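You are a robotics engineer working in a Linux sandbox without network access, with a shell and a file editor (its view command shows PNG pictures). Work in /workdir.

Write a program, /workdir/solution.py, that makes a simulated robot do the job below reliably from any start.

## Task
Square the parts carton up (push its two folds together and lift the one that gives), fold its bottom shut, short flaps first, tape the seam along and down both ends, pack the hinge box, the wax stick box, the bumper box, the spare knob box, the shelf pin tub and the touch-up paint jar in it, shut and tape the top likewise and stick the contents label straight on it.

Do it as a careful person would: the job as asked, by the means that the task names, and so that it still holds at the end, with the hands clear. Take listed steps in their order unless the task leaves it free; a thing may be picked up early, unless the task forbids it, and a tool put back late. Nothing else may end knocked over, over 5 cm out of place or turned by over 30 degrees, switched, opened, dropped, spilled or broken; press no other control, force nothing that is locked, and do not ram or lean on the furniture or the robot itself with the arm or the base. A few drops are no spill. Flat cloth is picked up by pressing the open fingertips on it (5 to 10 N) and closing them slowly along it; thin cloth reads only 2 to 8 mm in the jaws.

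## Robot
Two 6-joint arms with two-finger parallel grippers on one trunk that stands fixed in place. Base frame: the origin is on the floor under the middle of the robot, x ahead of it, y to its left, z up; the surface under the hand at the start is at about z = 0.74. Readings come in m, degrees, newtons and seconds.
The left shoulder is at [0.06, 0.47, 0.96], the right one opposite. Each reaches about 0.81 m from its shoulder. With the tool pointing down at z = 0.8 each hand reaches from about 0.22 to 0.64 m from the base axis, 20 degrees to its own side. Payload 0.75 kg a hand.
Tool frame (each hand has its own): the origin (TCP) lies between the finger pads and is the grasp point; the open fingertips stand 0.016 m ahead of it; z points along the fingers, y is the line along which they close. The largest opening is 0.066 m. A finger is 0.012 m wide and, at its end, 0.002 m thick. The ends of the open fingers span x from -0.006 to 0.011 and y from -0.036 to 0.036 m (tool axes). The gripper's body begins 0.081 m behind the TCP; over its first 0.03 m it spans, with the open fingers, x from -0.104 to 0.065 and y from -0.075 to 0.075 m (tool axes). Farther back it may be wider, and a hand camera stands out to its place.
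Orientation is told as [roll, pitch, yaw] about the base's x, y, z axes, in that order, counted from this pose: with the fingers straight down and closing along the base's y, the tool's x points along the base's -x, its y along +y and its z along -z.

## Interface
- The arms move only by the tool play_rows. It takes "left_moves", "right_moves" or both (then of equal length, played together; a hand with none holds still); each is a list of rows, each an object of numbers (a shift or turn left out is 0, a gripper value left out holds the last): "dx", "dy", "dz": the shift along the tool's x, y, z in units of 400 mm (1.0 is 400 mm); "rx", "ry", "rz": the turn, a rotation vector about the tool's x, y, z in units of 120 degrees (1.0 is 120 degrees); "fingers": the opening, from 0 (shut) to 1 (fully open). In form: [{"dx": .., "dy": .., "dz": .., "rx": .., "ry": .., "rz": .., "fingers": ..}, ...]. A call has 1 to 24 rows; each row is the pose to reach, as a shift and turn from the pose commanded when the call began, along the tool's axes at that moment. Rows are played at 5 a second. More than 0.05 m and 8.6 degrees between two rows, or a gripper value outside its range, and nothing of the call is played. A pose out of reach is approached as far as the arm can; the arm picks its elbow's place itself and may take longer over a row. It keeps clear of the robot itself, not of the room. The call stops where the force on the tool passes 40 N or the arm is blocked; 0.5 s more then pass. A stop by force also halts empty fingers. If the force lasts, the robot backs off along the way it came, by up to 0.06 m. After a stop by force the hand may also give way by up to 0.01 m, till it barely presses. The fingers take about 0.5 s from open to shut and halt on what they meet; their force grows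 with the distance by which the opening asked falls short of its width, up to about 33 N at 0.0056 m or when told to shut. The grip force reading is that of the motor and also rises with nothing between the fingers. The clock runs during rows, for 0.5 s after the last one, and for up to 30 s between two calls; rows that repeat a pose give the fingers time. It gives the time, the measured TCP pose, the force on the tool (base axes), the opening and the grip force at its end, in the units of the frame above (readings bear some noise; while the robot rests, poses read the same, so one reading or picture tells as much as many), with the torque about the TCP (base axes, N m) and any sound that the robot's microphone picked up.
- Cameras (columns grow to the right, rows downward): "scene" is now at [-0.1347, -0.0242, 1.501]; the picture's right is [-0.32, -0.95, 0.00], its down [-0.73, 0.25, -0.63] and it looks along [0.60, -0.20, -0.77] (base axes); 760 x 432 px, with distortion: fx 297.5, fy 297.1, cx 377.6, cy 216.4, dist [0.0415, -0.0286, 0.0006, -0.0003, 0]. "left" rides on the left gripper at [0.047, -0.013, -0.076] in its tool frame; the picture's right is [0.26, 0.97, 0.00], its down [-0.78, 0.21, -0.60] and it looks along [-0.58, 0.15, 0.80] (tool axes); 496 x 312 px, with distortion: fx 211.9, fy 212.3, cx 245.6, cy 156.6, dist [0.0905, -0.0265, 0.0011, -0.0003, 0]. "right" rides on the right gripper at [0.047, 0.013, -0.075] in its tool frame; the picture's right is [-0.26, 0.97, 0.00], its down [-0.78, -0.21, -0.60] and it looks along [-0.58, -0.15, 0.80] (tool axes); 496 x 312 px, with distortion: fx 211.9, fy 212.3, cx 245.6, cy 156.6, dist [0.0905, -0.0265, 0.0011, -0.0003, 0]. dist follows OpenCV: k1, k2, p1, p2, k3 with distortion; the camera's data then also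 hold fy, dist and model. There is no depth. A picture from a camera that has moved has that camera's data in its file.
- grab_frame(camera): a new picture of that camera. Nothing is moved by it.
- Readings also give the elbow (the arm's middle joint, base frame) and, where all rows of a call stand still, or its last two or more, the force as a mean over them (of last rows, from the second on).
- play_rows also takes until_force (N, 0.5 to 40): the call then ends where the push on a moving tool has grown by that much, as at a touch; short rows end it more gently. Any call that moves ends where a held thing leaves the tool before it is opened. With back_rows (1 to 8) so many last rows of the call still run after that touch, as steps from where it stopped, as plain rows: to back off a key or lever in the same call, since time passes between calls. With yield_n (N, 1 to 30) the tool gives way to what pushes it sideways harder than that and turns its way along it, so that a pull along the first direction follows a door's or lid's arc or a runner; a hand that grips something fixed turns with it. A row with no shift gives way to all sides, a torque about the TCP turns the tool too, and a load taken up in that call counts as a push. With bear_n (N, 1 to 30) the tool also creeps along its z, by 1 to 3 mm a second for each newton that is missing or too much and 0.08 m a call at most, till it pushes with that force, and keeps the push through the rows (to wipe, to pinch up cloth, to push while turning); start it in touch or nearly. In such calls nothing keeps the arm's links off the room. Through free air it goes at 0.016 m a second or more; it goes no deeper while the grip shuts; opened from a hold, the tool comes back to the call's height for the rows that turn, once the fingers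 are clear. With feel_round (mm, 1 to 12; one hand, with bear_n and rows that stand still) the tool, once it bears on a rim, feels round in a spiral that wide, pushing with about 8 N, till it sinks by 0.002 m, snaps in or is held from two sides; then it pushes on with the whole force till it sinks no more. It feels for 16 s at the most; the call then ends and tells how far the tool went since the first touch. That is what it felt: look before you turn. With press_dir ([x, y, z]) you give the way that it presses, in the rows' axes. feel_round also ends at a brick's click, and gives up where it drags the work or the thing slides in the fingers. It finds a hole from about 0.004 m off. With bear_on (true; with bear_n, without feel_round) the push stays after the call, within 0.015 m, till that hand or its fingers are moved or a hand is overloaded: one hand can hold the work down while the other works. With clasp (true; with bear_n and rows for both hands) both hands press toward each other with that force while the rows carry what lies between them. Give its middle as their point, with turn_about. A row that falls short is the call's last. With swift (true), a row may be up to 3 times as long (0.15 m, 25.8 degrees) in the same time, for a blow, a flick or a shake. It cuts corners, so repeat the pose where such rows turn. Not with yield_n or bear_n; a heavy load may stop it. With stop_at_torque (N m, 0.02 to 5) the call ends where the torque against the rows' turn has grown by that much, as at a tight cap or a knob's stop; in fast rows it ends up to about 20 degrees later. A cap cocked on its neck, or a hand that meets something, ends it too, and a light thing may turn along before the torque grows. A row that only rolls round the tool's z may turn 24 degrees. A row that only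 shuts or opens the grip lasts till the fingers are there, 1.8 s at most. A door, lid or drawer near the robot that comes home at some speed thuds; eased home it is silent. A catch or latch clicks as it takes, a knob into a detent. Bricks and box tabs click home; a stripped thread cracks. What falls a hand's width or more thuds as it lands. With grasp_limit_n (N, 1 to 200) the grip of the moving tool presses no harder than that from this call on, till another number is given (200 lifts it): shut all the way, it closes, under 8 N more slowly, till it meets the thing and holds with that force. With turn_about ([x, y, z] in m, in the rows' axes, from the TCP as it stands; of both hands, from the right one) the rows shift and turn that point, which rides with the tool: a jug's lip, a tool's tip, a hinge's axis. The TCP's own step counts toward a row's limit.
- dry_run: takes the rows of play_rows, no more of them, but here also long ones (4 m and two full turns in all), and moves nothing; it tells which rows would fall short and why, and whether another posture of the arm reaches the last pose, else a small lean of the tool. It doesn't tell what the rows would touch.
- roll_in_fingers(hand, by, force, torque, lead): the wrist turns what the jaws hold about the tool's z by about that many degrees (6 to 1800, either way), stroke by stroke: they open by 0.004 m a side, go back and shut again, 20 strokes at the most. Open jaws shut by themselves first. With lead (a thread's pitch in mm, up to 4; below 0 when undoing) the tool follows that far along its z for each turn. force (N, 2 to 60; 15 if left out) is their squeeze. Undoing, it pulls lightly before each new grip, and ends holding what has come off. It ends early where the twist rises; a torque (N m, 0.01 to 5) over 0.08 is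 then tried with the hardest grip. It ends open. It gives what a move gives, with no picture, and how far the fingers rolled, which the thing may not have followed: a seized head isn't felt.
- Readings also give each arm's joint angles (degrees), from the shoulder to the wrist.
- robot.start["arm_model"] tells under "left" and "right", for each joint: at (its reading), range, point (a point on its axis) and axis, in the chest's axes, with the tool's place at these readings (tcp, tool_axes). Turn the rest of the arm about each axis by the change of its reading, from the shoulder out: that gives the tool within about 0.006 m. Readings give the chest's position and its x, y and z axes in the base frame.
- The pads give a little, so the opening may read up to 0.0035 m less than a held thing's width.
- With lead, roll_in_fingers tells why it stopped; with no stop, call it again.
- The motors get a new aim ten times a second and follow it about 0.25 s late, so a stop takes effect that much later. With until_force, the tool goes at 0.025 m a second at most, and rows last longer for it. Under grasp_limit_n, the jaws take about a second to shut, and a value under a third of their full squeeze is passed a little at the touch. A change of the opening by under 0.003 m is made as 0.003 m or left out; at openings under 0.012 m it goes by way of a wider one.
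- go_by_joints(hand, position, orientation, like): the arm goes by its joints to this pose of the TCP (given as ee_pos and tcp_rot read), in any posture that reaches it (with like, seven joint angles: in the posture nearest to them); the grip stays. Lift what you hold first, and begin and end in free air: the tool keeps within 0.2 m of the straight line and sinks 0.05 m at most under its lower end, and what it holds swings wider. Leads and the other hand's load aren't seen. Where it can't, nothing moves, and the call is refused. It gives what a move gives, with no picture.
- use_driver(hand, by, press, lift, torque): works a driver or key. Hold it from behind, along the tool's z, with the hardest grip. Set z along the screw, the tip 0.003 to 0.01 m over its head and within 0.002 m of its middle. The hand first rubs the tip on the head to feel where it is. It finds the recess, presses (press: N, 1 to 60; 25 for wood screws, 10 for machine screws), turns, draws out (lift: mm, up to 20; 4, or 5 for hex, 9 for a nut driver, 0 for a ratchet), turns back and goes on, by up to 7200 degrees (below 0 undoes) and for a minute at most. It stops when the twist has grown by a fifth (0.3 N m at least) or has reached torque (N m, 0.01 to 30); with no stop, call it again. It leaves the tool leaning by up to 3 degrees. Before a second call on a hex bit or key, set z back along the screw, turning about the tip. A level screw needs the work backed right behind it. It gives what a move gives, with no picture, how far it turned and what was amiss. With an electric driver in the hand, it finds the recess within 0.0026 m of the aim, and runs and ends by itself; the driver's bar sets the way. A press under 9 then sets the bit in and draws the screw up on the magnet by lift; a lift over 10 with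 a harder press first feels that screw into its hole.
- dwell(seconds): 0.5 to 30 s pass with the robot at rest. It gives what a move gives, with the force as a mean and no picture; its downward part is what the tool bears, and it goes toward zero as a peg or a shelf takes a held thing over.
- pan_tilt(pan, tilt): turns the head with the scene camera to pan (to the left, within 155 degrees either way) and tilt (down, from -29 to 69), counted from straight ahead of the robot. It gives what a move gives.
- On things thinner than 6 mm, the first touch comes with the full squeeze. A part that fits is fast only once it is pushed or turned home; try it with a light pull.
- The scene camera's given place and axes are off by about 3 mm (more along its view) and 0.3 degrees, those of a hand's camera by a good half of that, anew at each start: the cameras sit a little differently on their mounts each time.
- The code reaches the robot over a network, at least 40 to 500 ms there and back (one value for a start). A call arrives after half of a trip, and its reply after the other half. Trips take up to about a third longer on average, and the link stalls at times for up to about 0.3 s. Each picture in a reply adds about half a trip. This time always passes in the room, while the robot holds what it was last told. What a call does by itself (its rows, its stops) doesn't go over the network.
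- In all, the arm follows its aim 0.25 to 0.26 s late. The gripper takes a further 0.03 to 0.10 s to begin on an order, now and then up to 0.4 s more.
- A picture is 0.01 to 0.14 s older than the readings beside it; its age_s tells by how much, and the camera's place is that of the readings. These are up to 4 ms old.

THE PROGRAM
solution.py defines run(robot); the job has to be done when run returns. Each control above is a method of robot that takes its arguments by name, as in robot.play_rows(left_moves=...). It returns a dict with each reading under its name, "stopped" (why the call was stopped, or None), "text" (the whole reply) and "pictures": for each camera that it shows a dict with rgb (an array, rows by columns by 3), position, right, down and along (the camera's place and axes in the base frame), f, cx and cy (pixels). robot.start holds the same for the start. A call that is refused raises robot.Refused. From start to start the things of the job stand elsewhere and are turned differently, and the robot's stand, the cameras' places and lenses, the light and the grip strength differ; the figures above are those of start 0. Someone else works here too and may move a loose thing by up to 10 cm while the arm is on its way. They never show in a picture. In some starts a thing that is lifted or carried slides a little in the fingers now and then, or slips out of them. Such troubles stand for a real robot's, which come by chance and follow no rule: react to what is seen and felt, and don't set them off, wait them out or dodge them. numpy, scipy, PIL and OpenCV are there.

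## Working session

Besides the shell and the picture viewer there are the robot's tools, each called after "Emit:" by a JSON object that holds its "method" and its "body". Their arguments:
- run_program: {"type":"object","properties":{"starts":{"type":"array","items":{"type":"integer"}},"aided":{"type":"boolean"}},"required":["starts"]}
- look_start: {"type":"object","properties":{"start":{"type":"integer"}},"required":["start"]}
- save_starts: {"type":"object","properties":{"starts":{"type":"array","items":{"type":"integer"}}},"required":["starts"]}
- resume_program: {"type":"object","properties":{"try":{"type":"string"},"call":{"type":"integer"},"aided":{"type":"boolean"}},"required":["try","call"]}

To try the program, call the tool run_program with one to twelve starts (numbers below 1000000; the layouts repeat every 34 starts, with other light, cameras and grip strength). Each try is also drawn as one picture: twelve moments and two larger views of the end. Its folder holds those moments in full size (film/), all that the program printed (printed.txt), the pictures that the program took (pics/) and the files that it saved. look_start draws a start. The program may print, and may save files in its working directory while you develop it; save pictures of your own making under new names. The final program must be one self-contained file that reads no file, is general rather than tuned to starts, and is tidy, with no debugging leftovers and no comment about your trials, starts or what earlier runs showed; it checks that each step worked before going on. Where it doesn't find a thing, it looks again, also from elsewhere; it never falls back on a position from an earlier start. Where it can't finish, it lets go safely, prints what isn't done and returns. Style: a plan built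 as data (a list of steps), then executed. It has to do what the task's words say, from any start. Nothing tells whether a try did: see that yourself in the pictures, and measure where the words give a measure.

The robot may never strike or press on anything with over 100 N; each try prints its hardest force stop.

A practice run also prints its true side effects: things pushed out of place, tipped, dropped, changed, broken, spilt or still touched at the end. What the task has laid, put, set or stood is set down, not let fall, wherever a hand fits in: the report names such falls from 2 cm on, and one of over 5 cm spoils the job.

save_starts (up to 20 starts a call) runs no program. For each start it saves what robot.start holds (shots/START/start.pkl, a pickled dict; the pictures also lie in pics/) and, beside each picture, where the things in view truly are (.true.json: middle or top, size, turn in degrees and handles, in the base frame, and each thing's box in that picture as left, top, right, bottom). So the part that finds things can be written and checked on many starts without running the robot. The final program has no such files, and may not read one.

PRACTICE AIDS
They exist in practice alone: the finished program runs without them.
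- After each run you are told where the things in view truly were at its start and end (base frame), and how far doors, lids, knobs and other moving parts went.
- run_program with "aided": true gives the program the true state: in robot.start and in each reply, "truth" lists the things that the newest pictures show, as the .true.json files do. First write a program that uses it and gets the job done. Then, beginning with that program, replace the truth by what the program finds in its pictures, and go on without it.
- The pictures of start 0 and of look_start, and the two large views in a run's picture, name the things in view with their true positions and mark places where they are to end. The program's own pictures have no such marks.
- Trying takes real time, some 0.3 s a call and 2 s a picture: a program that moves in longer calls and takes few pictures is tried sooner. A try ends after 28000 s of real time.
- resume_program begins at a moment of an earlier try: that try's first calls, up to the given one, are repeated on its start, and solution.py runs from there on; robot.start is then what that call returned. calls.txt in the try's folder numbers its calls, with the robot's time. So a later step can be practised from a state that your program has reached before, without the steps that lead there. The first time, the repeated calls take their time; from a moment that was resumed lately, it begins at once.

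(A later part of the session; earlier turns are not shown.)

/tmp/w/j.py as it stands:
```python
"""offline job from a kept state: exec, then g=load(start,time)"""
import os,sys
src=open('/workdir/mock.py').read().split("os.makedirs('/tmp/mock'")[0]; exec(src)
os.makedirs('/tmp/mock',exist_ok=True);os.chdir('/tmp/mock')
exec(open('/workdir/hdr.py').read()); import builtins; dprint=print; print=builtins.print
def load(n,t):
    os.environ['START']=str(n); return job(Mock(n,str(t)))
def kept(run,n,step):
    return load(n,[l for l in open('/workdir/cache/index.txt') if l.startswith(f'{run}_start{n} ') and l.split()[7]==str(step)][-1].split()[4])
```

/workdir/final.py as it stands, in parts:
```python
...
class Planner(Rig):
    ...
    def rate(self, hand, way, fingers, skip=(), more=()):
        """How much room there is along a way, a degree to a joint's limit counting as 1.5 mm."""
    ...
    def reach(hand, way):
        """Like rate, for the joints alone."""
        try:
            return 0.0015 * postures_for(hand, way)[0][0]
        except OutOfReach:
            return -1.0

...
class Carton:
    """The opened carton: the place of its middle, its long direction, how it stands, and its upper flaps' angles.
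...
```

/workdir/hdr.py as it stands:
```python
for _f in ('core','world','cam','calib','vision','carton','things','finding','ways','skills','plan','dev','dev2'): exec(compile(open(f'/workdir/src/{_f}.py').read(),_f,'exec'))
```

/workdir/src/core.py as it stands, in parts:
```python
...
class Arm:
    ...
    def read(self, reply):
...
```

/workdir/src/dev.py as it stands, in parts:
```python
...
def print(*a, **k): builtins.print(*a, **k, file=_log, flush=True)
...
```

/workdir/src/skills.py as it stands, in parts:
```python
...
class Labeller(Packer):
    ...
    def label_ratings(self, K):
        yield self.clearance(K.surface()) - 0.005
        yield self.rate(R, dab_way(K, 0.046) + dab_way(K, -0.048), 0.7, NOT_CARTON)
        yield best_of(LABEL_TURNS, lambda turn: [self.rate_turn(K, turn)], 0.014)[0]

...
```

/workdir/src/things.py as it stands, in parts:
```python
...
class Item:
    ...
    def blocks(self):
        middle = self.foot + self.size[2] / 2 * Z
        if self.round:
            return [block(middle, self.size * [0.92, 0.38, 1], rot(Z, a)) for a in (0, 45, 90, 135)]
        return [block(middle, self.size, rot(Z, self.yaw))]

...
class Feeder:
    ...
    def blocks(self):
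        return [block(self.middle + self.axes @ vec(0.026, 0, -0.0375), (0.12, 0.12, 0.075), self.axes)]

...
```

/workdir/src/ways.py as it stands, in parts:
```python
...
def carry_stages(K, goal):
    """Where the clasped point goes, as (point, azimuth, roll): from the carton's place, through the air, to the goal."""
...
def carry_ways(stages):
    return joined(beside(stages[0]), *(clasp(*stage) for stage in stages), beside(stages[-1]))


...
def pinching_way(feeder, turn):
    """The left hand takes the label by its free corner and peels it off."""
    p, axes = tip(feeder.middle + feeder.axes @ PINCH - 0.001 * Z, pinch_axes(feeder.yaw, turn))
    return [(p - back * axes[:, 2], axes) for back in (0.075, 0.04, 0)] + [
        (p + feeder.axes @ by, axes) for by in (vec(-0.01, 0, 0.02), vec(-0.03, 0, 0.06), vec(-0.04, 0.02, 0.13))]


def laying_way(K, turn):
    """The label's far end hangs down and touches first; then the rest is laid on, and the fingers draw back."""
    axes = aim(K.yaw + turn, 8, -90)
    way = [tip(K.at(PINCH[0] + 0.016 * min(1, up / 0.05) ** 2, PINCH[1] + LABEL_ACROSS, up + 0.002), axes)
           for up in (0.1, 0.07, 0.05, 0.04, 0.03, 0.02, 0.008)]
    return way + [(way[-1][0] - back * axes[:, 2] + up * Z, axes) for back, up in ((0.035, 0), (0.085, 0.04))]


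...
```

```bash
cd /workdir && cat src/core.py
```

```text
from collections import namedtuple
from functools import lru_cache
from itertools import chain as one_by_one, product

import cv2
import numpy as np
from scipy import ndimage
from scipy.optimize import least_squares, minimize
from scipy.sparse.csgraph import dijkstra
from scipy.spatial.distance import cdist
from scipy.spatial.transform import Rotation

# ---------------------------------------------------------------- geometry

X, Y, Z = np.eye(3)
TABLE = 0.74
DOWN = np.diag([-1.0, 1.0, -1.0])
HANDS = ("left", "right")
OTHER = {"left": "right", "right": "left"}
FULL_OPENING = 0.066


class Trouble(Exception):
    """A step could not be done."""


class OutOfReach(Trouble):
    """The arm cannot take that pose."""


class Slipped(Trouble):
    """What the hand held has left it."""


class Missing(Trouble):
    """A thing is not where it was."""


def vec(*a):
    return np.array(a, float)


def unit(v):
    return np.asarray(v, float) / np.linalg.norm(v)


def rot(axis, degrees):
    return Rotation.from_rotvec(unit(axis) * np.radians(degrees)).as_matrix()


def turn_of(R):
    """Rotation vector of R, in degrees."""
    return Rotation.from_matrix(R).as_rotvec(degrees=True)


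def turned(vector):
    return Rotation.from_rotvec(vector, degrees=True).as_matrix()


def heading(degrees):
    return vec(np.cos(np.radians(degrees)), np.sin(np.radians(degrees)), 0)


def azimuth(v):
    return float(np.degrees(np.arctan2(v[1], v[0])))


def wrap(degrees, period=360.0):
    return (degrees + period / 2) % period - period / 2


def frame(z, y):
    """Tool axes with the fingers along z, closing along y."""
    z = unit(z)
    y = unit(y - np.dot(y, z) * z)
    return np.column_stack([np.cross(y, z), y, z])


def aim(az, down, roll=0.0):
    """Tool axes pointing toward azimuth az and down; at roll 0 the hand camera is underneath."""
    return rot(Z, az) @ rot(Y, 90 + down) @ rot(Z, roll)


def between(a, b, k):
    return a[0] + (b[0] - a[0]) * k, a[1] @ turned(turn_of(a[1].T @ b[1]) * k)


def steps_needed(a, b, step, turn):
    far = max(np.linalg.norm(b[0] - a[0]) / step, np.linalg.norm(turn_of(a[1].T @ b[1])) / turn)
    return max(1, int(np.ceil(far - 1e-6)))


# ---------------------------------------------------------------- arm kinematics

NOMINAL = {"left": (vec(0.06, 0.47, 0.96), np.eye(3)), "right": (vec(0.06, -0.47, 0.96), np.eye(3))}
MOUNT = dict(NOMINAL)  # where the shoulders truly are; set by the calibration
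ELBOW = vec(0.0595, 0.0, 0.3)
UPPER_ARM, ELBOW_LEAN = np.linalg.norm(ELBOW), np.arctan2(ELBOW[0], ELBOW[2])
FOREARM, WRIST_TO_TCP = 0.3, 0.1997
JOINT_RANGE = np.radians([[-175, 175], [-104, 70], [2, 178], [-175, 175], [-105, 126], [-175, 175]])
JOINT_SIGN = {"left": vec(-1, 1, 1, -1, 1, -1), "right": np.ones(6)}
JOINT_FRICTION = np.radians([0.17, 1.0, 0.5, 0.15, 0.23, 0.2])
JOINT_STIFFNESS = vec(170, 230, 200, 60, 110, 25)


def about_z(a):
    c, s = np.cos(a), np.sin(a)
    return np.array([[c, -s, 0], [s, c, 0], [0, 0, 1]])


def about_y(a):
    c, s = np.cos(a), np.sin(a)
    return np.array([[c, 0, s], [0, 1, 0], [-s, 0, c]])


def chain(hand, q, mounts=MOUNT):
    """Point and axis of each joint, and the tool pose."""
    shoulder, base = mounts[hand]
    R0 = base @ about_z(q[0])
    R1 = R0 @ about_y(q[1])
    R2 = R1 @ about_y(q[2])
    R3 = R2 @ about_z(q[3])
    R = R3 @ about_y(q[4]) @ about_z(q[5])
    elbow = shoulder + R1 @ ELBOW
    wrist = elbow + FOREARM * R2[:, 2]
    points = np.array([shoulder, shoulder, elbow, wrist, wrist, wrist])
    axes = np.array([base[:, 2], R0[:, 1], R0[:, 1], R2[:, 2], R3[:, 1], R[:, 2]])
    return points, axes, (wrist + WRIST_TO_TCP * R[:, 2], R)


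def fk(hand, q, mounts=MOUNT):
    return chain(hand, q, mounts)[2]


def ik(hand, p, R, near=None):
    """Joint angles for a tool pose, in the wrist posture nearest to `near`."""
    shoulder, base = MOUNT[hand]
    w = (p - WRIST_TO_TCP * R[:, 2] - shoulder) @ base
    cosine = (w @ w - UPPER_ARM ** 2 - FOREARM ** 2) / (2 * UPPER_ARM * FOREARM)
    if abs(cosine) > 1:
        raise OutOfReach(f"the {hand} arm does not reach {np.round(p, 3)}")
    bend = np.arccos(cosine)
    q0 = np.arctan2(w[1], w[0])
    q1 = (np.arctan2(np.hypot(w[0], w[1]), w[2]) - ELBOW_LEAN
          - np.arctan2(FOREARM * np.sin(bend), UPPER_ARM + FOREARM * cosine))
    q2 = bend + ELBOW_LEAN
    W = (base @ about_z(q0) @ about_y(q1 + q2)).T @ R
    q3, q4, q5 = np.arctan2(W[1, 2], W[0, 2]), np.arccos(np.clip(W[2, 2], -1, 1)), np.arctan2(W[2, 1], -W[2, 0])
    q = vec(q0, q1, q2, q3, q4, q5)
    if near is None:
        return q
    return min((q, other_wrist(q)), key=lambda s: np.abs(s - near).sum())


def other_wrist(q):
    """The second wrist posture that gives the same tool pose."""
    return vec(*q[:3], q[3] - np.copysign(np.pi, q[3]), -q[4], q[5] - np.copysign(np.pi, q[5]))


def densify(poses, step=0.03, turn=6.5):
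    out = [poses[0]]
    for a, b in zip(poses, poses[1:]):
        n = steps_needed(a, b, step, turn)
        out += [between(a, b, (i + 1) / n) for i in range(n)]
    return out


def joints_along(hand, poses, q):
    path = []
    for p, R in poses:
        before, q = q, ik(hand, p, R, near=q)
        if np.abs(q - before).max() > 0.9 or np.any(q < JOINT_RANGE[:, 0]) or np.any(q > JOINT_RANGE[:, 1]):
            raise OutOfReach(f"the {hand} arm's joints cannot follow to {np.round(p, 3)}")
        path.append(q)
    return path


def postures_for(hand, poses):
    """The joint paths that follow all the poses, as (margin, path), best first."""
    poses, found = densify([pose[:2] for pose in poses]), []
    first = ik(hand, *poses[0])
    for q in (first, other_wrist(first)):
        try:
            path = joints_along(hand, poses, q)
            found.append((min(map(joint_margin, path)), path))
        except OutOfReach:
            pass
    if not found:
        raise OutOfReach(f"the {hand} arm cannot follow the way from {np.round(poses[0][0], 3)}")
    return sorted(found, key=lambda f: -f[0])


def joint_margin(q):
    """Degrees left to the nearest joint limit, full stretch or straight wrist."""
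    left = min((q - JOINT_RANGE[:, 0]).min(), (JOINT_RANGE[:, 1] - q).min(), q[2] - ELBOW_LEAN - 0.12, abs(q[4]) - 0.1)
    return float(np.degrees(left))


def joint_torques(hand, q, force, at):
    points, axes, _ = chain(hand, q)
    return np.cross(axes, at - points) @ force


def sag(hand, q, load):
    """How far the soft joints give under the arm's own weight and a load (newtons, place in the tool frame)."""
    points, axes, (p, R) = chain(hand, q)
    own = (joint_torques(hand, q, -5.5 * Z, points[2]) * [0, 1, 0, 0, 0, 0]
           + joint_torques(hand, q, -6.9 * Z, (points[2] + points[3]) / 2) * [0, 1, 1, 0, 0, 0]
           + joint_torques(hand, q, -8.8 * Z, points[3] + 0.08 * R[:, 2]))
    give = np.radians(own * [0, 0.2, 0.17, 0, 0, 0] + [0, -0.72, -0.58, 0, 0, 0])
    return give + joint_torques(hand, q, -load[0] * Z, p + R @ load[1]) / JOINT_STIFFNESS


# ---------------------------------------------------------------- motion

NO_LOAD = (0.0, np.zeros(3))


def halted(reply):
    return bool(reply["stopped"]) or "now the measured one" in reply["text"]


class Arm:
    """One arm's state. Poses are true ones: the readings corrected by the calibrated joint offsets."""

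    def __init__(self, hand, reply):
        self.hand = hand
        self.offset = np.zeros(6)
        self.load = NO_LOAD
        self.point = np.zeros(3)
        self.read(reply)
        self.resync()

    def read(self, reply):
        hand = self.hand
        angles = np.radians(np.delete(reply[hand + "_joint angles"], 2))
        self.angles = angles * JOINT_SIGN[hand]
        self.reading = (np.array(reply[hand + "_ee_pos"], float),
                        Rotation.from_euler("xyz", reply[hand + "_tcp_rot"], degrees=True).as_matrix() @ DOWN)
        self.opening = reply[hand + "_opening"]
        self.force = np.array(reply[hand + "_contact_force"], float)

    def resync(self):
        """Take the measured pose as the commanded one, as the robot does after a stop."""
        self.sent = self.reading
        self.goal = self.q
        self.trim = np.zeros(6)
        self.push = np.zeros(3)

    @property
    def pose(self):
        (p0, R0), (p1, R1) = fk(self.hand, self.angles, NOMINAL), fk(self.hand, self.angles + self.offset)
        return self.reading[0] + p1 - p0, R1 @ R0.T @ self.reading[1]

    @property
    def q(self):
        rough = self.angles + self.offset
        try:
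            fine = ik(self.hand, *self.pose, near=rough)
        except OutOfReach:
            return rough
        return fine if np.abs(fine - rough).max() < 0.006 else rough

    @property
    def target(self):
        return fk(self.hand, self.goal)

    def command(self, q, lead, push):
        """The pose to send so that the soft joints come to q while the tool pushes; lead overcomes their friction."""
        c = q - self.offset - sag(self.hand, q, self.load) + self.trim + lead * JOINT_FRICTION
        p, R = fk(self.hand, q)
        c += joint_torques(self.hand, q, push, p + R @ self.point) / JOINT_STIFFNESS
        c[2] = max(c[2], ELBOW_LEAN + 0.08)
        return fk(self.hand, np.clip(c, JOINT_RANGE[:, 0] + 0.01, JOINT_RANGE[:, 1] - 0.01), NOMINAL)

    def commands(self, path, start, pushes):
        lead, out = np.zeros(6), []
        for before, q, push in zip([start] + path, path, pushes):
            lead = np.clip(lead + (q - before) / np.radians(0.12), -1, 1)
            out.append(self.command(q, lead, push))
        return out + [out[-1], self.command(path[-1], np.zeros(6), pushes[-1])]


class Rig:
    """Moves both arms and takes pictures."""

    def __init__(self, robot):
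        self.robot = robot
        self.arm = {hand: Arm(hand, robot.start) for hand in HANDS}
        self.reply, self.heard = robot.start, ""
        self.held = {hand: None for hand in HANDS}
        self.camera_fix = {name: np.zeros(6) for name in ("scene",) + HANDS}

    def call(self, name, **arguments):
        reply = getattr(self.robot, name)(**arguments)
        if "left_ee_pos" in reply:
            self.reply = reply
            self.heard += "".join(line for line in reply["text"].splitlines() if line.startswith("heard"))
            for arm in self.arm.values():
                arm.read(reply)
        return reply

    def pose(self, hand):
        return self.arm[hand].pose

    def target(self, hand):
        return self.arm[hand].target

    def send(self, poses, fingers, **options):
        """Play commanded poses (hand: list); False if the robot stopped or fell short."""
        rows = {hand: [] for hand in poses}
        for k in range(len(next(iter(poses.values())))):
            last = {hand: rows[hand][-1] if k else self.arm[hand].sent for hand in poses}
            n = max(steps_needed(last[hand], poses[hand][k], 0.048, 8.3) for hand in poses)
            for hand in poses:
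                rows[hand] += [between(last[hand], poses[hand][k], (i + 1) / n) for i in range(n)]
        for first in range(0, len(next(iter(rows.values()))), 24):
            moves = {}
            for hand in rows:
                p0, R0 = self.arm[hand].sent
                moves[hand + "_moves"] = [
                    dict(zip(("dx", "dy", "dz", "rx", "ry", "rz"),
                             np.r_[R0.T @ (p - p0) / 0.4, turn_of(R0.T @ R) / 120].tolist()),
                         **({} if fingers.get(hand) is None else {"fingers": float(fingers[hand])}))
                    for p, R in rows[hand][first:first + 24]]
            reply = self.call("play_rows", **moves, **options)
            for hand in rows:
                if halted(reply):
                    self.arm[hand].resync()
                else:
                    self.arm[hand].sent = rows[hand][first:first + 24][-1]
            if halted(reply):
                self.check_grips()
                return False
            short = [hand for hand in rows if hand + " hand out of reach" in reply["text"]]
            for hand in short:
                self.arm[hand].resync()
                self.by_joints(hand, self.arm[hand].goal)
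            if short:
                return False
        return True

    def follow(self, paths, fingers=None, start=None, pushes=None, **options):
        """Follow joint paths (hand: list of joint vectors) of equal length."""
        poses = {}
        for hand, path in paths.items():
            arm = self.arm[hand]
            push = pushes[hand] if pushes else [np.zeros(3)] * len(path)
            poses[hand] = arm.commands(path, (start or {}).get(hand, arm.goal), push)
            arm.goal, arm.push = path[-1], push[-1]
        return self.send(poses, fingers or {}, **options)

    def trace(self, ways, step=0.03, turn=6.5, fingers=None, **options):
        """Move straight through waypoints, both hands in step. A waypoint is a pose, with or without a force to exert."""
        dense, pushes = {hand: [] for hand in ways}, {hand: [] for hand in ways}
        last = {hand: (*self.target(hand), self.arm[hand].push) for hand in ways}
        for k in range(len(next(iter(ways.values())))):
            new = {hand: (*ways[hand][k], np.zeros(3))[:3] for hand in ways}
            n = max(max(steps_needed(last[hand], new[hand], step, turn), int(np.linalg.norm(new[hand][2] - last[hand][2]) / 3))
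                    for hand in ways)
            for hand in ways:
                dense[hand] += [between(last[hand], new[hand], (i + 1) / n) for i in range(n)]
                pushes[hand] += list(np.linspace(last[hand][2], new[hand][2], n + 1)[1:])
            last = new
        paths = {hand: joints_along(hand, dense[hand], self.arm[hand].goal) for hand in ways}
        return self.follow(paths, fingers, pushes=pushes, **options)

    def go(self, hand, p=None, R=None, fingers=None, **options):
        now = self.target(hand)
        pose = (now[0] if p is None else np.asarray(p, float), now[1] if R is None else R)
        return self.trace({hand: [pose]}, fingers={hand: fingers}, **options)

    def shift(self, hand, by, **options):
        return self.go(hand, self.target(hand)[0] + by, **options)

    def swing_path(self, hand, q, least=1):
        q0 = self.arm[hand].goal
        n = max(least, int(np.degrees(np.abs(q - q0).max()) / 9) + 1)
        while True:
            path = [q0 + (q - q0) * k / n for k in range(n + 1)]
            poses = [fk(hand, s) for s in path]
            if all(steps_needed(a, b, 0.036, 7.0) == 1 for a, b in zip(poses, poses[1:])):
                return path[1:]
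            n += 1 + n // 8

    def swing(self, poses, fingers=None, **options):
        """Move by the joints to poses (hand: pose)."""
        goals = {hand: ik(hand, *pose) for hand, pose in poses.items()}
        n = max(len(self.swing_path(hand, q)) for hand, q in goals.items())
        paths = {hand: self.swing_path(hand, q, n) for hand, q in goals.items()}
        n = max(map(len, paths.values()))
        return self.follow({hand: path + path[-1:] * (n - len(path)) for hand, path in paths.items()}, fingers, **options)

    def by_joints(self, hand, q):
        """Go straight by the joints, also through a straight wrist; None if the robot refuses."""
        arm = self.arm[hand]
        p, R = arm.command(q, np.zeros(6), np.zeros(3))
        like = np.insert(np.degrees(q - arm.offset) * JOINT_SIGN[hand], 2, 0.0)
        try:
            reply = self.call("go_by_joints", hand=hand, position=p.tolist(), like=like.tolist(),
                              orientation=Rotation.from_matrix(R @ DOWN.T).as_euler("xyz", degrees=True).tolist())
        except self.robot.Refused:
            return None
        arm.sent, arm.goal = (p, R), q
        if halted(reply):
            arm.resync()
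            self.check_grips()
        return not halted(reply)

    def check_grips(self):
        for hand in HANDS:
            if self.held[hand] is not None and f"({hand} hand): the held thing left" in self.reply["text"]:
                self.let_go(hand)
                raise Slipped(f"something slipped out of the {hand} hand")

    def let_go(self, hand):
        self.held[hand], self.arm[hand].load, self.arm[hand].point = None, NO_LOAD, np.zeros(3)

    def settle(self, hand, within=0.002, tries=3):
        """In free air: work off what is left between the target and the measured pose."""
        arm = self.arm[hand]
        for attempt in range(tries):
            (p, R), (p1, R1) = arm.pose, arm.target
            if np.linalg.norm(p1 - p) < within and np.linalg.norm(turn_of(R1 @ R.T)) < 0.7:
                break
            q = arm.q
            arm.trim = np.clip(arm.trim + (0.8 if attempt else 0.6) * (arm.goal - q), -0.05, 0.05)
            if not self.follow({hand: [arm.goal]}, start={hand: q}):
                break

    def grip(self, hand, opening, rows=4, **options):
        """Set the fingers (0 shut, 1 open) and return their opening in metres."""
        self.send({hand: [self.arm[hand].sent] * rows}, {hand: min(opening, 1.0)}, **options)
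        return self.arm[hand].opening

    def picture(self, camera):
        view = View(self.call("grab_frame", camera=camera)["pictures"][camera])
        if camera in HANDS:
            view.carry(self.arm[camera].reading, self.pose(camera))
        view.p, view.R = view.adjusted(self.camera_fix[camera])
        return view
```

```bash
cd /workdir && cat > /tmp/w/t60.py <<'E'
exec(open('/tmp/w/j.py').read())
import time
for n in (50,36,40,45,52):
    try: g=kept('089' if n in (50,52) else '088',n,22)
    except Exception as e: print(n,'no state',e); continue
    K=g.carton
    print(n,'feeder',g.feeder.middle.round(3),round(g.feeder.yaw),'K',K.centre.round(3),round(K.yaw),'gun',g.gun.handle.round(3),round(g.gun.yaw))
    for turn in (-35,-40,-45,-50,-55,-60,-65,-70):
        skip=NOT_CARTON+('label',)
        print('   here',turn,round(g.rate(L,laying_way(K,turn),0,skip),4),round(g.rate(L,pinching_way(g.feeder,turn),.35,skip,K.blocks()),4))
    print('  here',np.round(list(g.label_ratings(K)),4))
    G=Carton(vec(.379,-.15,TABLE),-66,UPRIGHT,K.flaps)
    ways={hand: way[5:] for hand, way in carry_ways(carry_stages(K,G)).items()}
    print('  carry',[round(g.rate(h,ways[h],CLASP_FINGERS[h],NOT_CARTON),4) for h in HANDS],[round(g.reach(h,ways[h]),4) for h in HANDS])
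    for name in g.things:
        if name in NOT_CARTON: continue
        sk=tuple(k for k in g.things if k!=name)
        print('     ',name,[round(g.rate(h,ways[h],CLASP_FINGERS[h],sk),4) for h in HANDS])
E
python3 /tmp/w/t60.py; for n in 34 39 42 43 44 46 47 48 49 50 51 52; do echo $n $(grep -A3 "step 23" runs/089_start$n/log.txt | head -0) $(grep -E "best|goal" runs/089_start$n/log.txt | tail -4 | tr '\n' ' '); done
```

```text
50 feeder [0.565 0.011 0.815] 1 K [ 0.393 -0.155  0.792] -68 gun [ 0.407 -0.707  0.769] 14
   here -35 0.0095 0.0155
   here -40 0.0035 0.0155
   here -45 -1.0 0.0155
   here -50 -1.0 0.0154
   here -55 -1.0 0.015
   here -60 -1.0 0.0145
   here -65 -1.0 0.014
   here -70 -1.0 0.0135
  here [ 0.0664  0.0532 -0.5   ]
  carry [-0.0053, 0.0227] [0.0332, 0.0227]
      robot [-0.0053, 0.0227]
      back of the bench [-0.0053, 0.0227]
      card [-0.0053, 0.0227]
      feeder [-0.0053, 0.0227]
      label [-0.0053, 0.0227]
      gun [-0.0053, 0.0227]
36 feeder [0.551 0.019 0.815] -19 K [ 0.406 -0.139  0.792] -65 gun [ 0.406 -0.757  0.769] 9
   here -35 0.0151 0.0155
   here -40 0.0101 0.0155
   here -45 0.0039 0.0155
   here -50 -1.0 0.0154
   here -55 -1.0 0.015
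   here -60 -1.0 0.0145
   here -65 -1.0 0.014
   here -70 -1.0 0.0135
  here [0.038  0.0446 0.0039]
  carry [0.0012, 0.0215] [0.0343, 0.0215]
      robot [0.0012, 0.0215]
      back of the bench [0.0012, 0.0215]
      card [0.0012, 0.0215]
      feeder [0.0012, 0.0215]
      label [0.0012, 0.0215]
      gun [0.0012, 0.0215]
40 feeder [0.504 0.018 0.815] -5 K [ 0.383 -0.138  0.792] -68 gun [ 0.461 -0.703  0.769] 2
   here -35 -0.0088 0.0155
   here -40 -0.0176 0.0155
   here -45 -0.0198 0.0155
   here -50 -1.0 0.0154
   here -55 -1.0 0.015
   here -60 -1.0 0.0145
   here -65 -1.0 0.014
   here -70 -1.0 0.0135
  here [ 0.0196  0.0514 -0.0198]
  carry [0.0144, 0.0211] [0.0354, 0.0211]
      robot [0.0144, 0.0211]
      back of the bench [np.float64(0.0191), 0.0211]
      card [np.float64(0.0191), 0.0211]
      feeder [np.float64(0.0191), 0.0211]
      label [np.float64(0.0191), 0.0211]
      gun [np.float64(0.0191), 0.0211]
45 feeder [0.642 0.086 0.815] -18 K [ 0.406 -0.14   0.792] -64 gun [ 0.425 -0.568  0.769] -11
   here -35 0.0151 0.0155
   here -40 0.0102 0.0155
   here -45 0.0041 0.0155
   here -50 -1.0 0.0154
   here -55 -1.0 0.015
   here -60 -1.0 0.0139
   here -65 -1.0 0.0094
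   here -70 -1.0 0.0038
  here [0.0863 0.0458 0.0041]
  carry [0.0021, 0.0217] [0.0336, 0.0217]
      robot [0.0021, 0.0217]
      back of the bench [0.0021, 0.0217]
      card [0.0021, 0.0217]
      feeder [0.0021, 0.0217]
      label [0.0021, 0.0217]
      gun [0.0021, 0.0217]
52 feeder [ 0.567 -0.142  0.815] -9 K [ 0.379 -0.139  0.792] -68 gun [ 0.438 -0.802  0.769] 1
   here -35 0.0177 -0.03
   here -40 0.013 -0.027
   here -45 0.0074 -0.0172
   here -50 0.0001 -0.0107
   here -55 -1.0 -0.0107
   here -60 -1.0 -0.0064
   here -65 -1.0 0.0003
   here -70 -1.0 -1.0
  here [ 0.0234  0.0533 -0.0087]
  carry [0.0144, 0.0221] [0.0346, 0.0221]
      robot [0.0144, 0.0221]
      back of the bench [np.float64(0.0191), 0.0221]
      card [np.float64(0.0191), 0.0221]
      feeder [np.float64(0.0191), 0.0221]
      label [np.float64(0.0191), 0.0221]
      gun [np.float64(0.0191), 0.0221]
34 goal [ 0.39 -0.14 0.792] -64 best 0.0267 5 best 0.0122 2 best 0.0473 0
39 best 0.0158 14 goal [0.348 0. 0.792] -84 best 0.0109 85 goal [ 0.378 -0.155 0.792] -68
42 best 0.0118 57 goal [ 0.402 -0.14 0.792] -64 best 0.0104 101 goal [ 0.379 -0.135 0.792] -66
43 best 0.0191 0 goal [0.36 0. 0.792] -78 best 0.0118 57 goal [ 0.402 -0.125 0.792] -64
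44 best 0.0168 0 goal [0.36 0. 0.792] -78 best 0.0118 57 goal [ 0.402 -0.125 0.792] -64
46 best 0.0118 57 goal [ 0.402 -0.14 0.792] -64 best 0.0123 121 goal [ 0.379 -0.12 0.792] -66
47 best 0.0168 0 goal [0.36 0. 0.792] -78 best 0.0118 57 goal [ 0.402 -0.125 0.792] -64
48 best 0.0168 0 goal [0.36 0. 0.792] -78 best 0.0118 57 goal [ 0.39 -0.14 0.792] -64
49 best 0.0191 0 goal [0.36 0. 0.792] -78 best 0.0118 57 goal [ 0.402 -0.14 0.792] -64
50 best -0.0041 215 best -0.0041 215 best -0.0041 215 best -0.0041 215
51 best 0.0159 0 goal [0.36 0. 0.792] -78 best 0.0118 57 goal [ 0.39 -0.125 0.792] -64
52 best 0.0109 84 goal [ 0.378 -0.14 0.792] -68 best -0.0001 215 goal [ 0.367 -0.165 0.792] -66
```

```bash
cd /workdir && cat src/things.py | head -70; cat /tmp/w/t59.py; python3 /tmp/w/t59.py
```

```text
# ---------------------------------------------------------------- the other things of the job

HINGES, WAX, BUMPERS, KNOB, TUB, JAR = ("hinge box", "wax stick box", "bumper box", "spare knob box", "shelf pin tub",
                                        "touch-up paint jar")
ITEMS = {HINGES: ("blue", (0.078, 0.044, 0.040)), WAX: ("orange", (0.075, 0.032, 0.022)), BUMPERS: ("yellow", (0.062, 0.040, 0.020)),
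         KNOB: ("green", (0.046, 0.042, 0.040)), TUB: ("grey", (0.041, 0.041, 0.034)), JAR: ("dark", (0.041, 0.041, 0.042))}


class Item:
    """A thing to pack: the middle of its underside and the direction of its length."""

    def __init__(self, name, foot, yaw, size=None):
        self.name, self.foot, self.yaw = name, np.array(foot, float), yaw
        self.tint, self.round = ITEMS[name][0], name in (TUB, JAR)
        self.size = vec(*ITEMS[name][1]) if size is None else size

    def blocks(self):
        middle = self.foot + self.size[2] / 2 * Z
        if self.round:
            return [block(middle, self.size * [0.92, 0.38, 1], rot(Z, a)) for a in (0, 45, 90, 135)]
        return [block(middle, self.size, rot(Z, self.yaw))]

    def points(self):
        if self.round:
            return np.vstack([ring(self.foot, 0.019), ring(self.foot + self.size[2] * Z, 0.0205)])
        return corners(self.blocks()[0])

    def symmetries(self):
        turns = range(0, 360, 20) if self.round else range(0, 360, 90 if self.name == KNOB else 180)
        return [Item(self.name, self.foot, wrap(self.yaw + turn), self.size[[1, 0, 2]] if turn % 180 == 90 else self.size) for turn in turns]

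    def fingers(self, spare):
        return min(1.0, (self.size[1] + spare) / FULL_OPENING)

    def grip(self, tilt, along=0.0):
        """Tool pose in the item's frame, closing across it and leaning back along it by tilt."""
        return vec(along, 0, max(0.0195, self.size[2] - 0.015)), rot(Y, -tilt) @ DOWN

    def balls(self, grip):
        r = min(self.size[1:]) / 2
        reach = self.size / 2 - r
        centres = np.array([vec(x, y, self.size[2] / 2) for x in (-reach[0], 0, reach[0]) for y in (-reach[1], reach[1])])
        return np.column_stack([(centres - grip[0]) @ grip[1], np.full(len(centres), 1.15 * r)])


Berth = namedtuple("Berth", "first last across level tilts offset")
BERTHS = {WAX: Berth(-0.066, -0.079, 0.004, 0.007, (-12, -6), 0.0225), BUMPERS: Berth(0.072, 0.086, -0.008, 0.007, (36, 42), -0.016),
          HINGES: Berth(0.002, 0.002, -0.042, 0.006, (8, 14, 20), 0), JAR: Berth(-0.025, -0.025, 0.042, 0.005, (4, 11, 17), 0),
          TUB: Berth(0.042, 0.025, 0.042, 0.006, (20, 26), 0), KNOB: Berth(0.002, 0.002, -0.042, 0.046, (8, 14, 21), 0)}


def packing_grips(item):
    return [item.grip(tilt, BERTHS[item.name].offset) for tilt in BERTHS[item.name].tilts]


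def square_grips(item):
    return [item.grip(tilt) for tilt in (0, 15, -15, 28, -28, 40, 50)]


def slanting_grips(item):
    """Grips for the edge of an arm's reach: the item rights itself between the fingers."""
    return [(p + abs(side) * 0.0002 * Z, rot(Z, turn) @ rot(X, side) @ axes)
            for p, axes in map(item.grip, (20, 35, 48, 60)) for turn in (-30, -15, 0, 15, 30) for side in (-14, 0, 14)]


def placed(grip, origin, axes):
    """The tool pose for a grip on a thing whose frame has this origin and these axes."""
    return origin + axes @ grip[0], axes @ grip[1]
import glob,re,numpy as np
for f in sorted(glob.glob('/workdir/runs/08[7-9]_*/log.txt')+glob.glob('/workdir/runs/09*/log.txt')):
    s=open(f).read(); m=re.search(r'== \d+ fold the top.*?\n(.*?)(== \d+ tape|$)',s,re.S)
    if not m: continue
    ins={}
    for q in re.finditer(r'IN (\S+).*? du(\S+) da(\S+) yaw(\S+) tilt(\S+) \[(.*?)\]',s): ins[q[1][:4]]=f"{q[2]},{q[3]}" + (f" T{q[5]}" if float(q[5])>3 else '') + (f" y{q[4]}" if abs(float(q[4]))>6 and q[1][:4] in ('wax','bump','hing') else '')
    b=m[1].split('Trouble')[0]
    e=[np.array(x.split(),float) for x in re.findall(r' [lr] p\[.*?\] e\[(.*?)\]',b)]
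    C=re.findall(r'C\[.*',b)
    g=lambda c,k:(re.search(k+r'=(\S+)',c) or [0,'?'])[1]
    if len(C)<5: continue
    print(f.split('/')[-2][:3],f.split('/')[-2][9:],'lt/rt',g(C[3],'lt'),g(C[3],'rt'),'ez',e[4][2],e[5][2],'long: lag',np.linalg.norm(e[6]).round(),np.linalg.norm(e[7]).round(),'bt/ft',g(C[4],'bt'),g(C[4],'ft'),*( ['lag2',np.linalg.norm(e[8]).round(),np.linalg.norm(e[9]).round()] if len(e)>9 else []),' '.join(f'{k}:{v}' for k,v in ins.items()))
087 11 lt/rt 138 139 ez -1.0 -7.0 long: lag 4.0 1.0 bt/ft ? ? lag2 5.0 8.0 wax:0,2 bump:-0,2 hing:-2,6 touc:2,1 T5 shel:-2,-2 T8 spar:-4,5
087 12 lt/rt 139 139 ez 0.0 -3.0 long: lag 5.0 2.0 bt/ft ? ? lag2 5.0 7.0 wax:-3,1 bump:-1,3 hing:4,8 touc:3,-4 T5 shel:-2,-1 T8 spar:-3,6
087 14 lt/rt 138 139 ez 0.0 -3.0 long: lag 6.0 4.0 bt/ft ? ? lag2 6.0 6.0 wax:-2,1 bump:2,2 hing:0,5 touc:5,-6 shel:-2,-3 T8 spar:-1,4
087 15 lt/rt 139 139 ez -0.0 -8.0 long: lag 5.0 4.0 bt/ft ? ? lag2 4.0 6.0 wax:-2,-1 bump:-0,-1 hing:-4,2 touc:3,-4 shel:-2,-4 T9 spar:-3,2
087 3 lt/rt 137 139 ez 5.0 -3.0 long: lag 9.0 2.0 bt/ft ? ? lag2 7.0 6.0 wax:0,1 bump:2,3 hing:-2,4 touc:4,-0 T5 shel:0,-1 T9 spar:1,6
087 4 lt/rt 138 139 ez 1.0 -4.0 long: lag 6.0 2.0 bt/ft ? ? lag2 5.0 6.0 wax:1,-1 bump:-2,2 hing:1,5 touc:5,-2 T5 shel:1,-3 T9 spar:-1,5
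087 5 lt/rt 139 139 ez -1.0 -4.0 long: lag 5.0 4.0 bt/ft ? ? lag2 5.0 8.0 wax:-2,-2 bump:-0,0 hing:0,4 touc:3,-2 T5 shel:-2,-4 T8 spar:-3,4
087 7 lt/rt 139 139 ez -1.0 -2.0 long: lag 3.0 4.0 bt/ft ? ? lag2 5.0 7.0 wax:-2,2 bump:2,4 hing:-3,5 touc:4,2 T5 shel:-3,-0 T7 spar:-2,6
087 8 lt/rt 139 139 ez 0.0 -1.0 long: lag 5.0 4.0 bt/ft ? ? lag2 4.0 7.0 wax:3,-1 bump:3,-1 hing:-1,4 touc:4,-7 shel:-1,-4 T9 spar:-2,2
088 34 lt/rt 139 139 ez -0.0 -4.0 long: lag 3.0 4.0 bt/ft ? ? lag2 2.0 8.0 wax:2,1 bump:-0,0 hing:-0,5 touc:3,-7 T5 shel:-1,-4 T9 spar:-1,3
088 35 lt/rt 138 139 ez 0.0 -4.0 long: lag 6.0 3.0 bt/ft ? ? lag2 4.0 7.0 wax:2,-2 bump:2,-1 hing:-1,2 touc:3,-7 shel:1,-4 T10 spar:-1,3
088 36 lt/rt 139 139 ez -0.0 -4.0 long: lag 6.0 3.0 bt/ft ? ? lag2 4.0 7.0 wax:-0,2 bump:-1,2 hing:-1,6 touc:7,-4 shel:-2,-3 T7 spar:-5,5
088 38 lt/rt 139 139 ez 1.0 -3.0 long: lag 4.0 3.0 bt/ft ? ? lag2 4.0 6.0 wax:-1,1 bump:0,3 hing:1,6 touc:6,-0 T6 shel:1,-3 T8 spar:0,4
088 40 lt/rt 138 139 ez 2.0 -1.0 long: lag 5.0 5.0 bt/ft ? ? lag2 5.0 6.0 wax:4,1 bump:2,1 hing:1,7 touc:5,1 T5 shel:-0,-1 T6 spar:-1,7
088 43 lt/rt 139 139 ez 1.0 -0.0 long: lag 5.0 5.0 bt/ft ? ? lag2 4.0 6.0 wax:-2,-1 bump:1,0 hing:1,4 touc:3,-6 shel:-1,-3 T9 spar:-3,3
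088 45 lt/rt 139 139 ez 2.0 -4.0 long: lag 7.0 3.0 bt/ft ? ? lag2 4.0 7.0 wax:-0,1 bump:-2,2 hing:-2,6 touc:5,-2 shel:-0,-1 T9 spar:-3,4
088 51 lt/rt 139 132 ez -0.0 -0.0 long: lag 3.0 5.0 bt/ft ? ? lag2 4.0 13.0 wax:65,2 bump:-2,1 hing:-1,3 touc:2,-3 T5 shel:7,-4 spar:-4,3
088 53 lt/rt 139 139 ez -2.0 -3.0 long: lag 4.0 3.0 bt/ft ? ? lag2 3.0 6.0 wax:-2,0 bump:-0,1 hing:-0,6 touc:4,-5 shel:-2,-1 T8 spar:-2,5
089 34 lt/rt 139 139 ez -1.0 -3.0 long: lag 4.0 3.0 bt/ft ? ? lag2 3.0 7.0 wax:2,-1 bump:2,1 hing:-0,4 touc:7,-5 T5 shel:-1,-5 T7 spar:-1,3
089 39 lt/rt 136 139 ez 4.0 0.0 long: lag 10.0 3.0 bt/ft ? ? lag2 7.0 6.0 wax:2,-3 bump:2,-0 hing:3,-1 touc:5,-4 T6 shel:-1,-6 T7 spar:-3,2
089 42 lt/rt 139 139 ez 3.0 -2.0 long: lag 6.0 4.0 bt/ft ? ? lag2 5.0 6.0 wax:2,1 bump:4,0 hing:0,6 touc:8,-4 T5 shel:3,-3 T8 spar:0,5
089 43 lt/rt 138 139 ez 0.0 -3.0 long: lag 5.0 2.0 bt/ft ? ? lag2 6.0 5.0 wax:-0,-2 bump:1,-1 hing:1,4 touc:6,-5 T5 shel:2,-3 T8 spar:-4,3
089 44 lt/rt 139 139 ez 2.0 -4.0 long: lag 5.0 3.0 bt/ft ? ? lag2 4.0 8.0 wax:-1,-2 bump:-0,-0 hing:-2,4 touc:5,-4 T5 shel:0,-4 T9 spar:-4,5
089 46 lt/rt 136 139 ez 2.0 -2.0 long: lag 7.0 4.0 bt/ft ? ? lag2 7.0 6.0 wax:-3,-0 bump:-1,-0 hing:-2,5 touc:7,-5 T5 shel:1,-3 T8 spar:-2,3
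089 47 lt/rt 139 139 ez 1.0 -6.0 long: lag 6.0 1.0 bt/ft ? ? lag2 4.0 8.0 wax:-2,1 bump:-1,4 hing:-2,5 touc:5,1 T5 shel:-0,-2 T8 spar:-1,5
089 48 lt/rt 137 139 ez 0.0 -2.0 long: lag 5.0 3.0 bt/ft ? ? lag2 6.0 6.0 wax:2,1 bump:3,3 hing:-0,7 touc:8,-1 T5 shel:1,-0 T8 spar:-3,6
089 49 lt/rt 139 139 ez 2.0 -4.0 long: lag 5.0 1.0 bt/ft ? ? lag2 4.0 5.0 wax:-2,0 bump:2,2 hing:-3,3 touc:8,-2 T5 shel:0,-2 T6 spar:1,6
089 50 lt/rt 139 139 ez 0.0 -0.0 long: lag 5.0 4.0 bt/ft ? ? lag2 3.0 6.0 wax:-0,0 bump:0,0 hing:-0,6 touc:5,-6 T6 shel:1,-3 T8 spar:-4,3
089 51 lt/rt 138 139 ez 1.0 -1.0 long: lag 7.0 4.0 bt/ft ? ? lag2 5.0 7.0 wax:-0,0 bump:1,2 hing:-3,3 touc:5,-3 T5 shel:-0,-2 T8 spar:-2,4
089 52 lt/rt 139 139 ez -0.0 -2.0 long: lag 4.0 4.0 bt/ft ? ? lag2 6.0 7.0 wax:-0,-2 bump:0,-0 hing:-2,5 touc:9,-5 shel:2,-4 T8 spar:1,2
```

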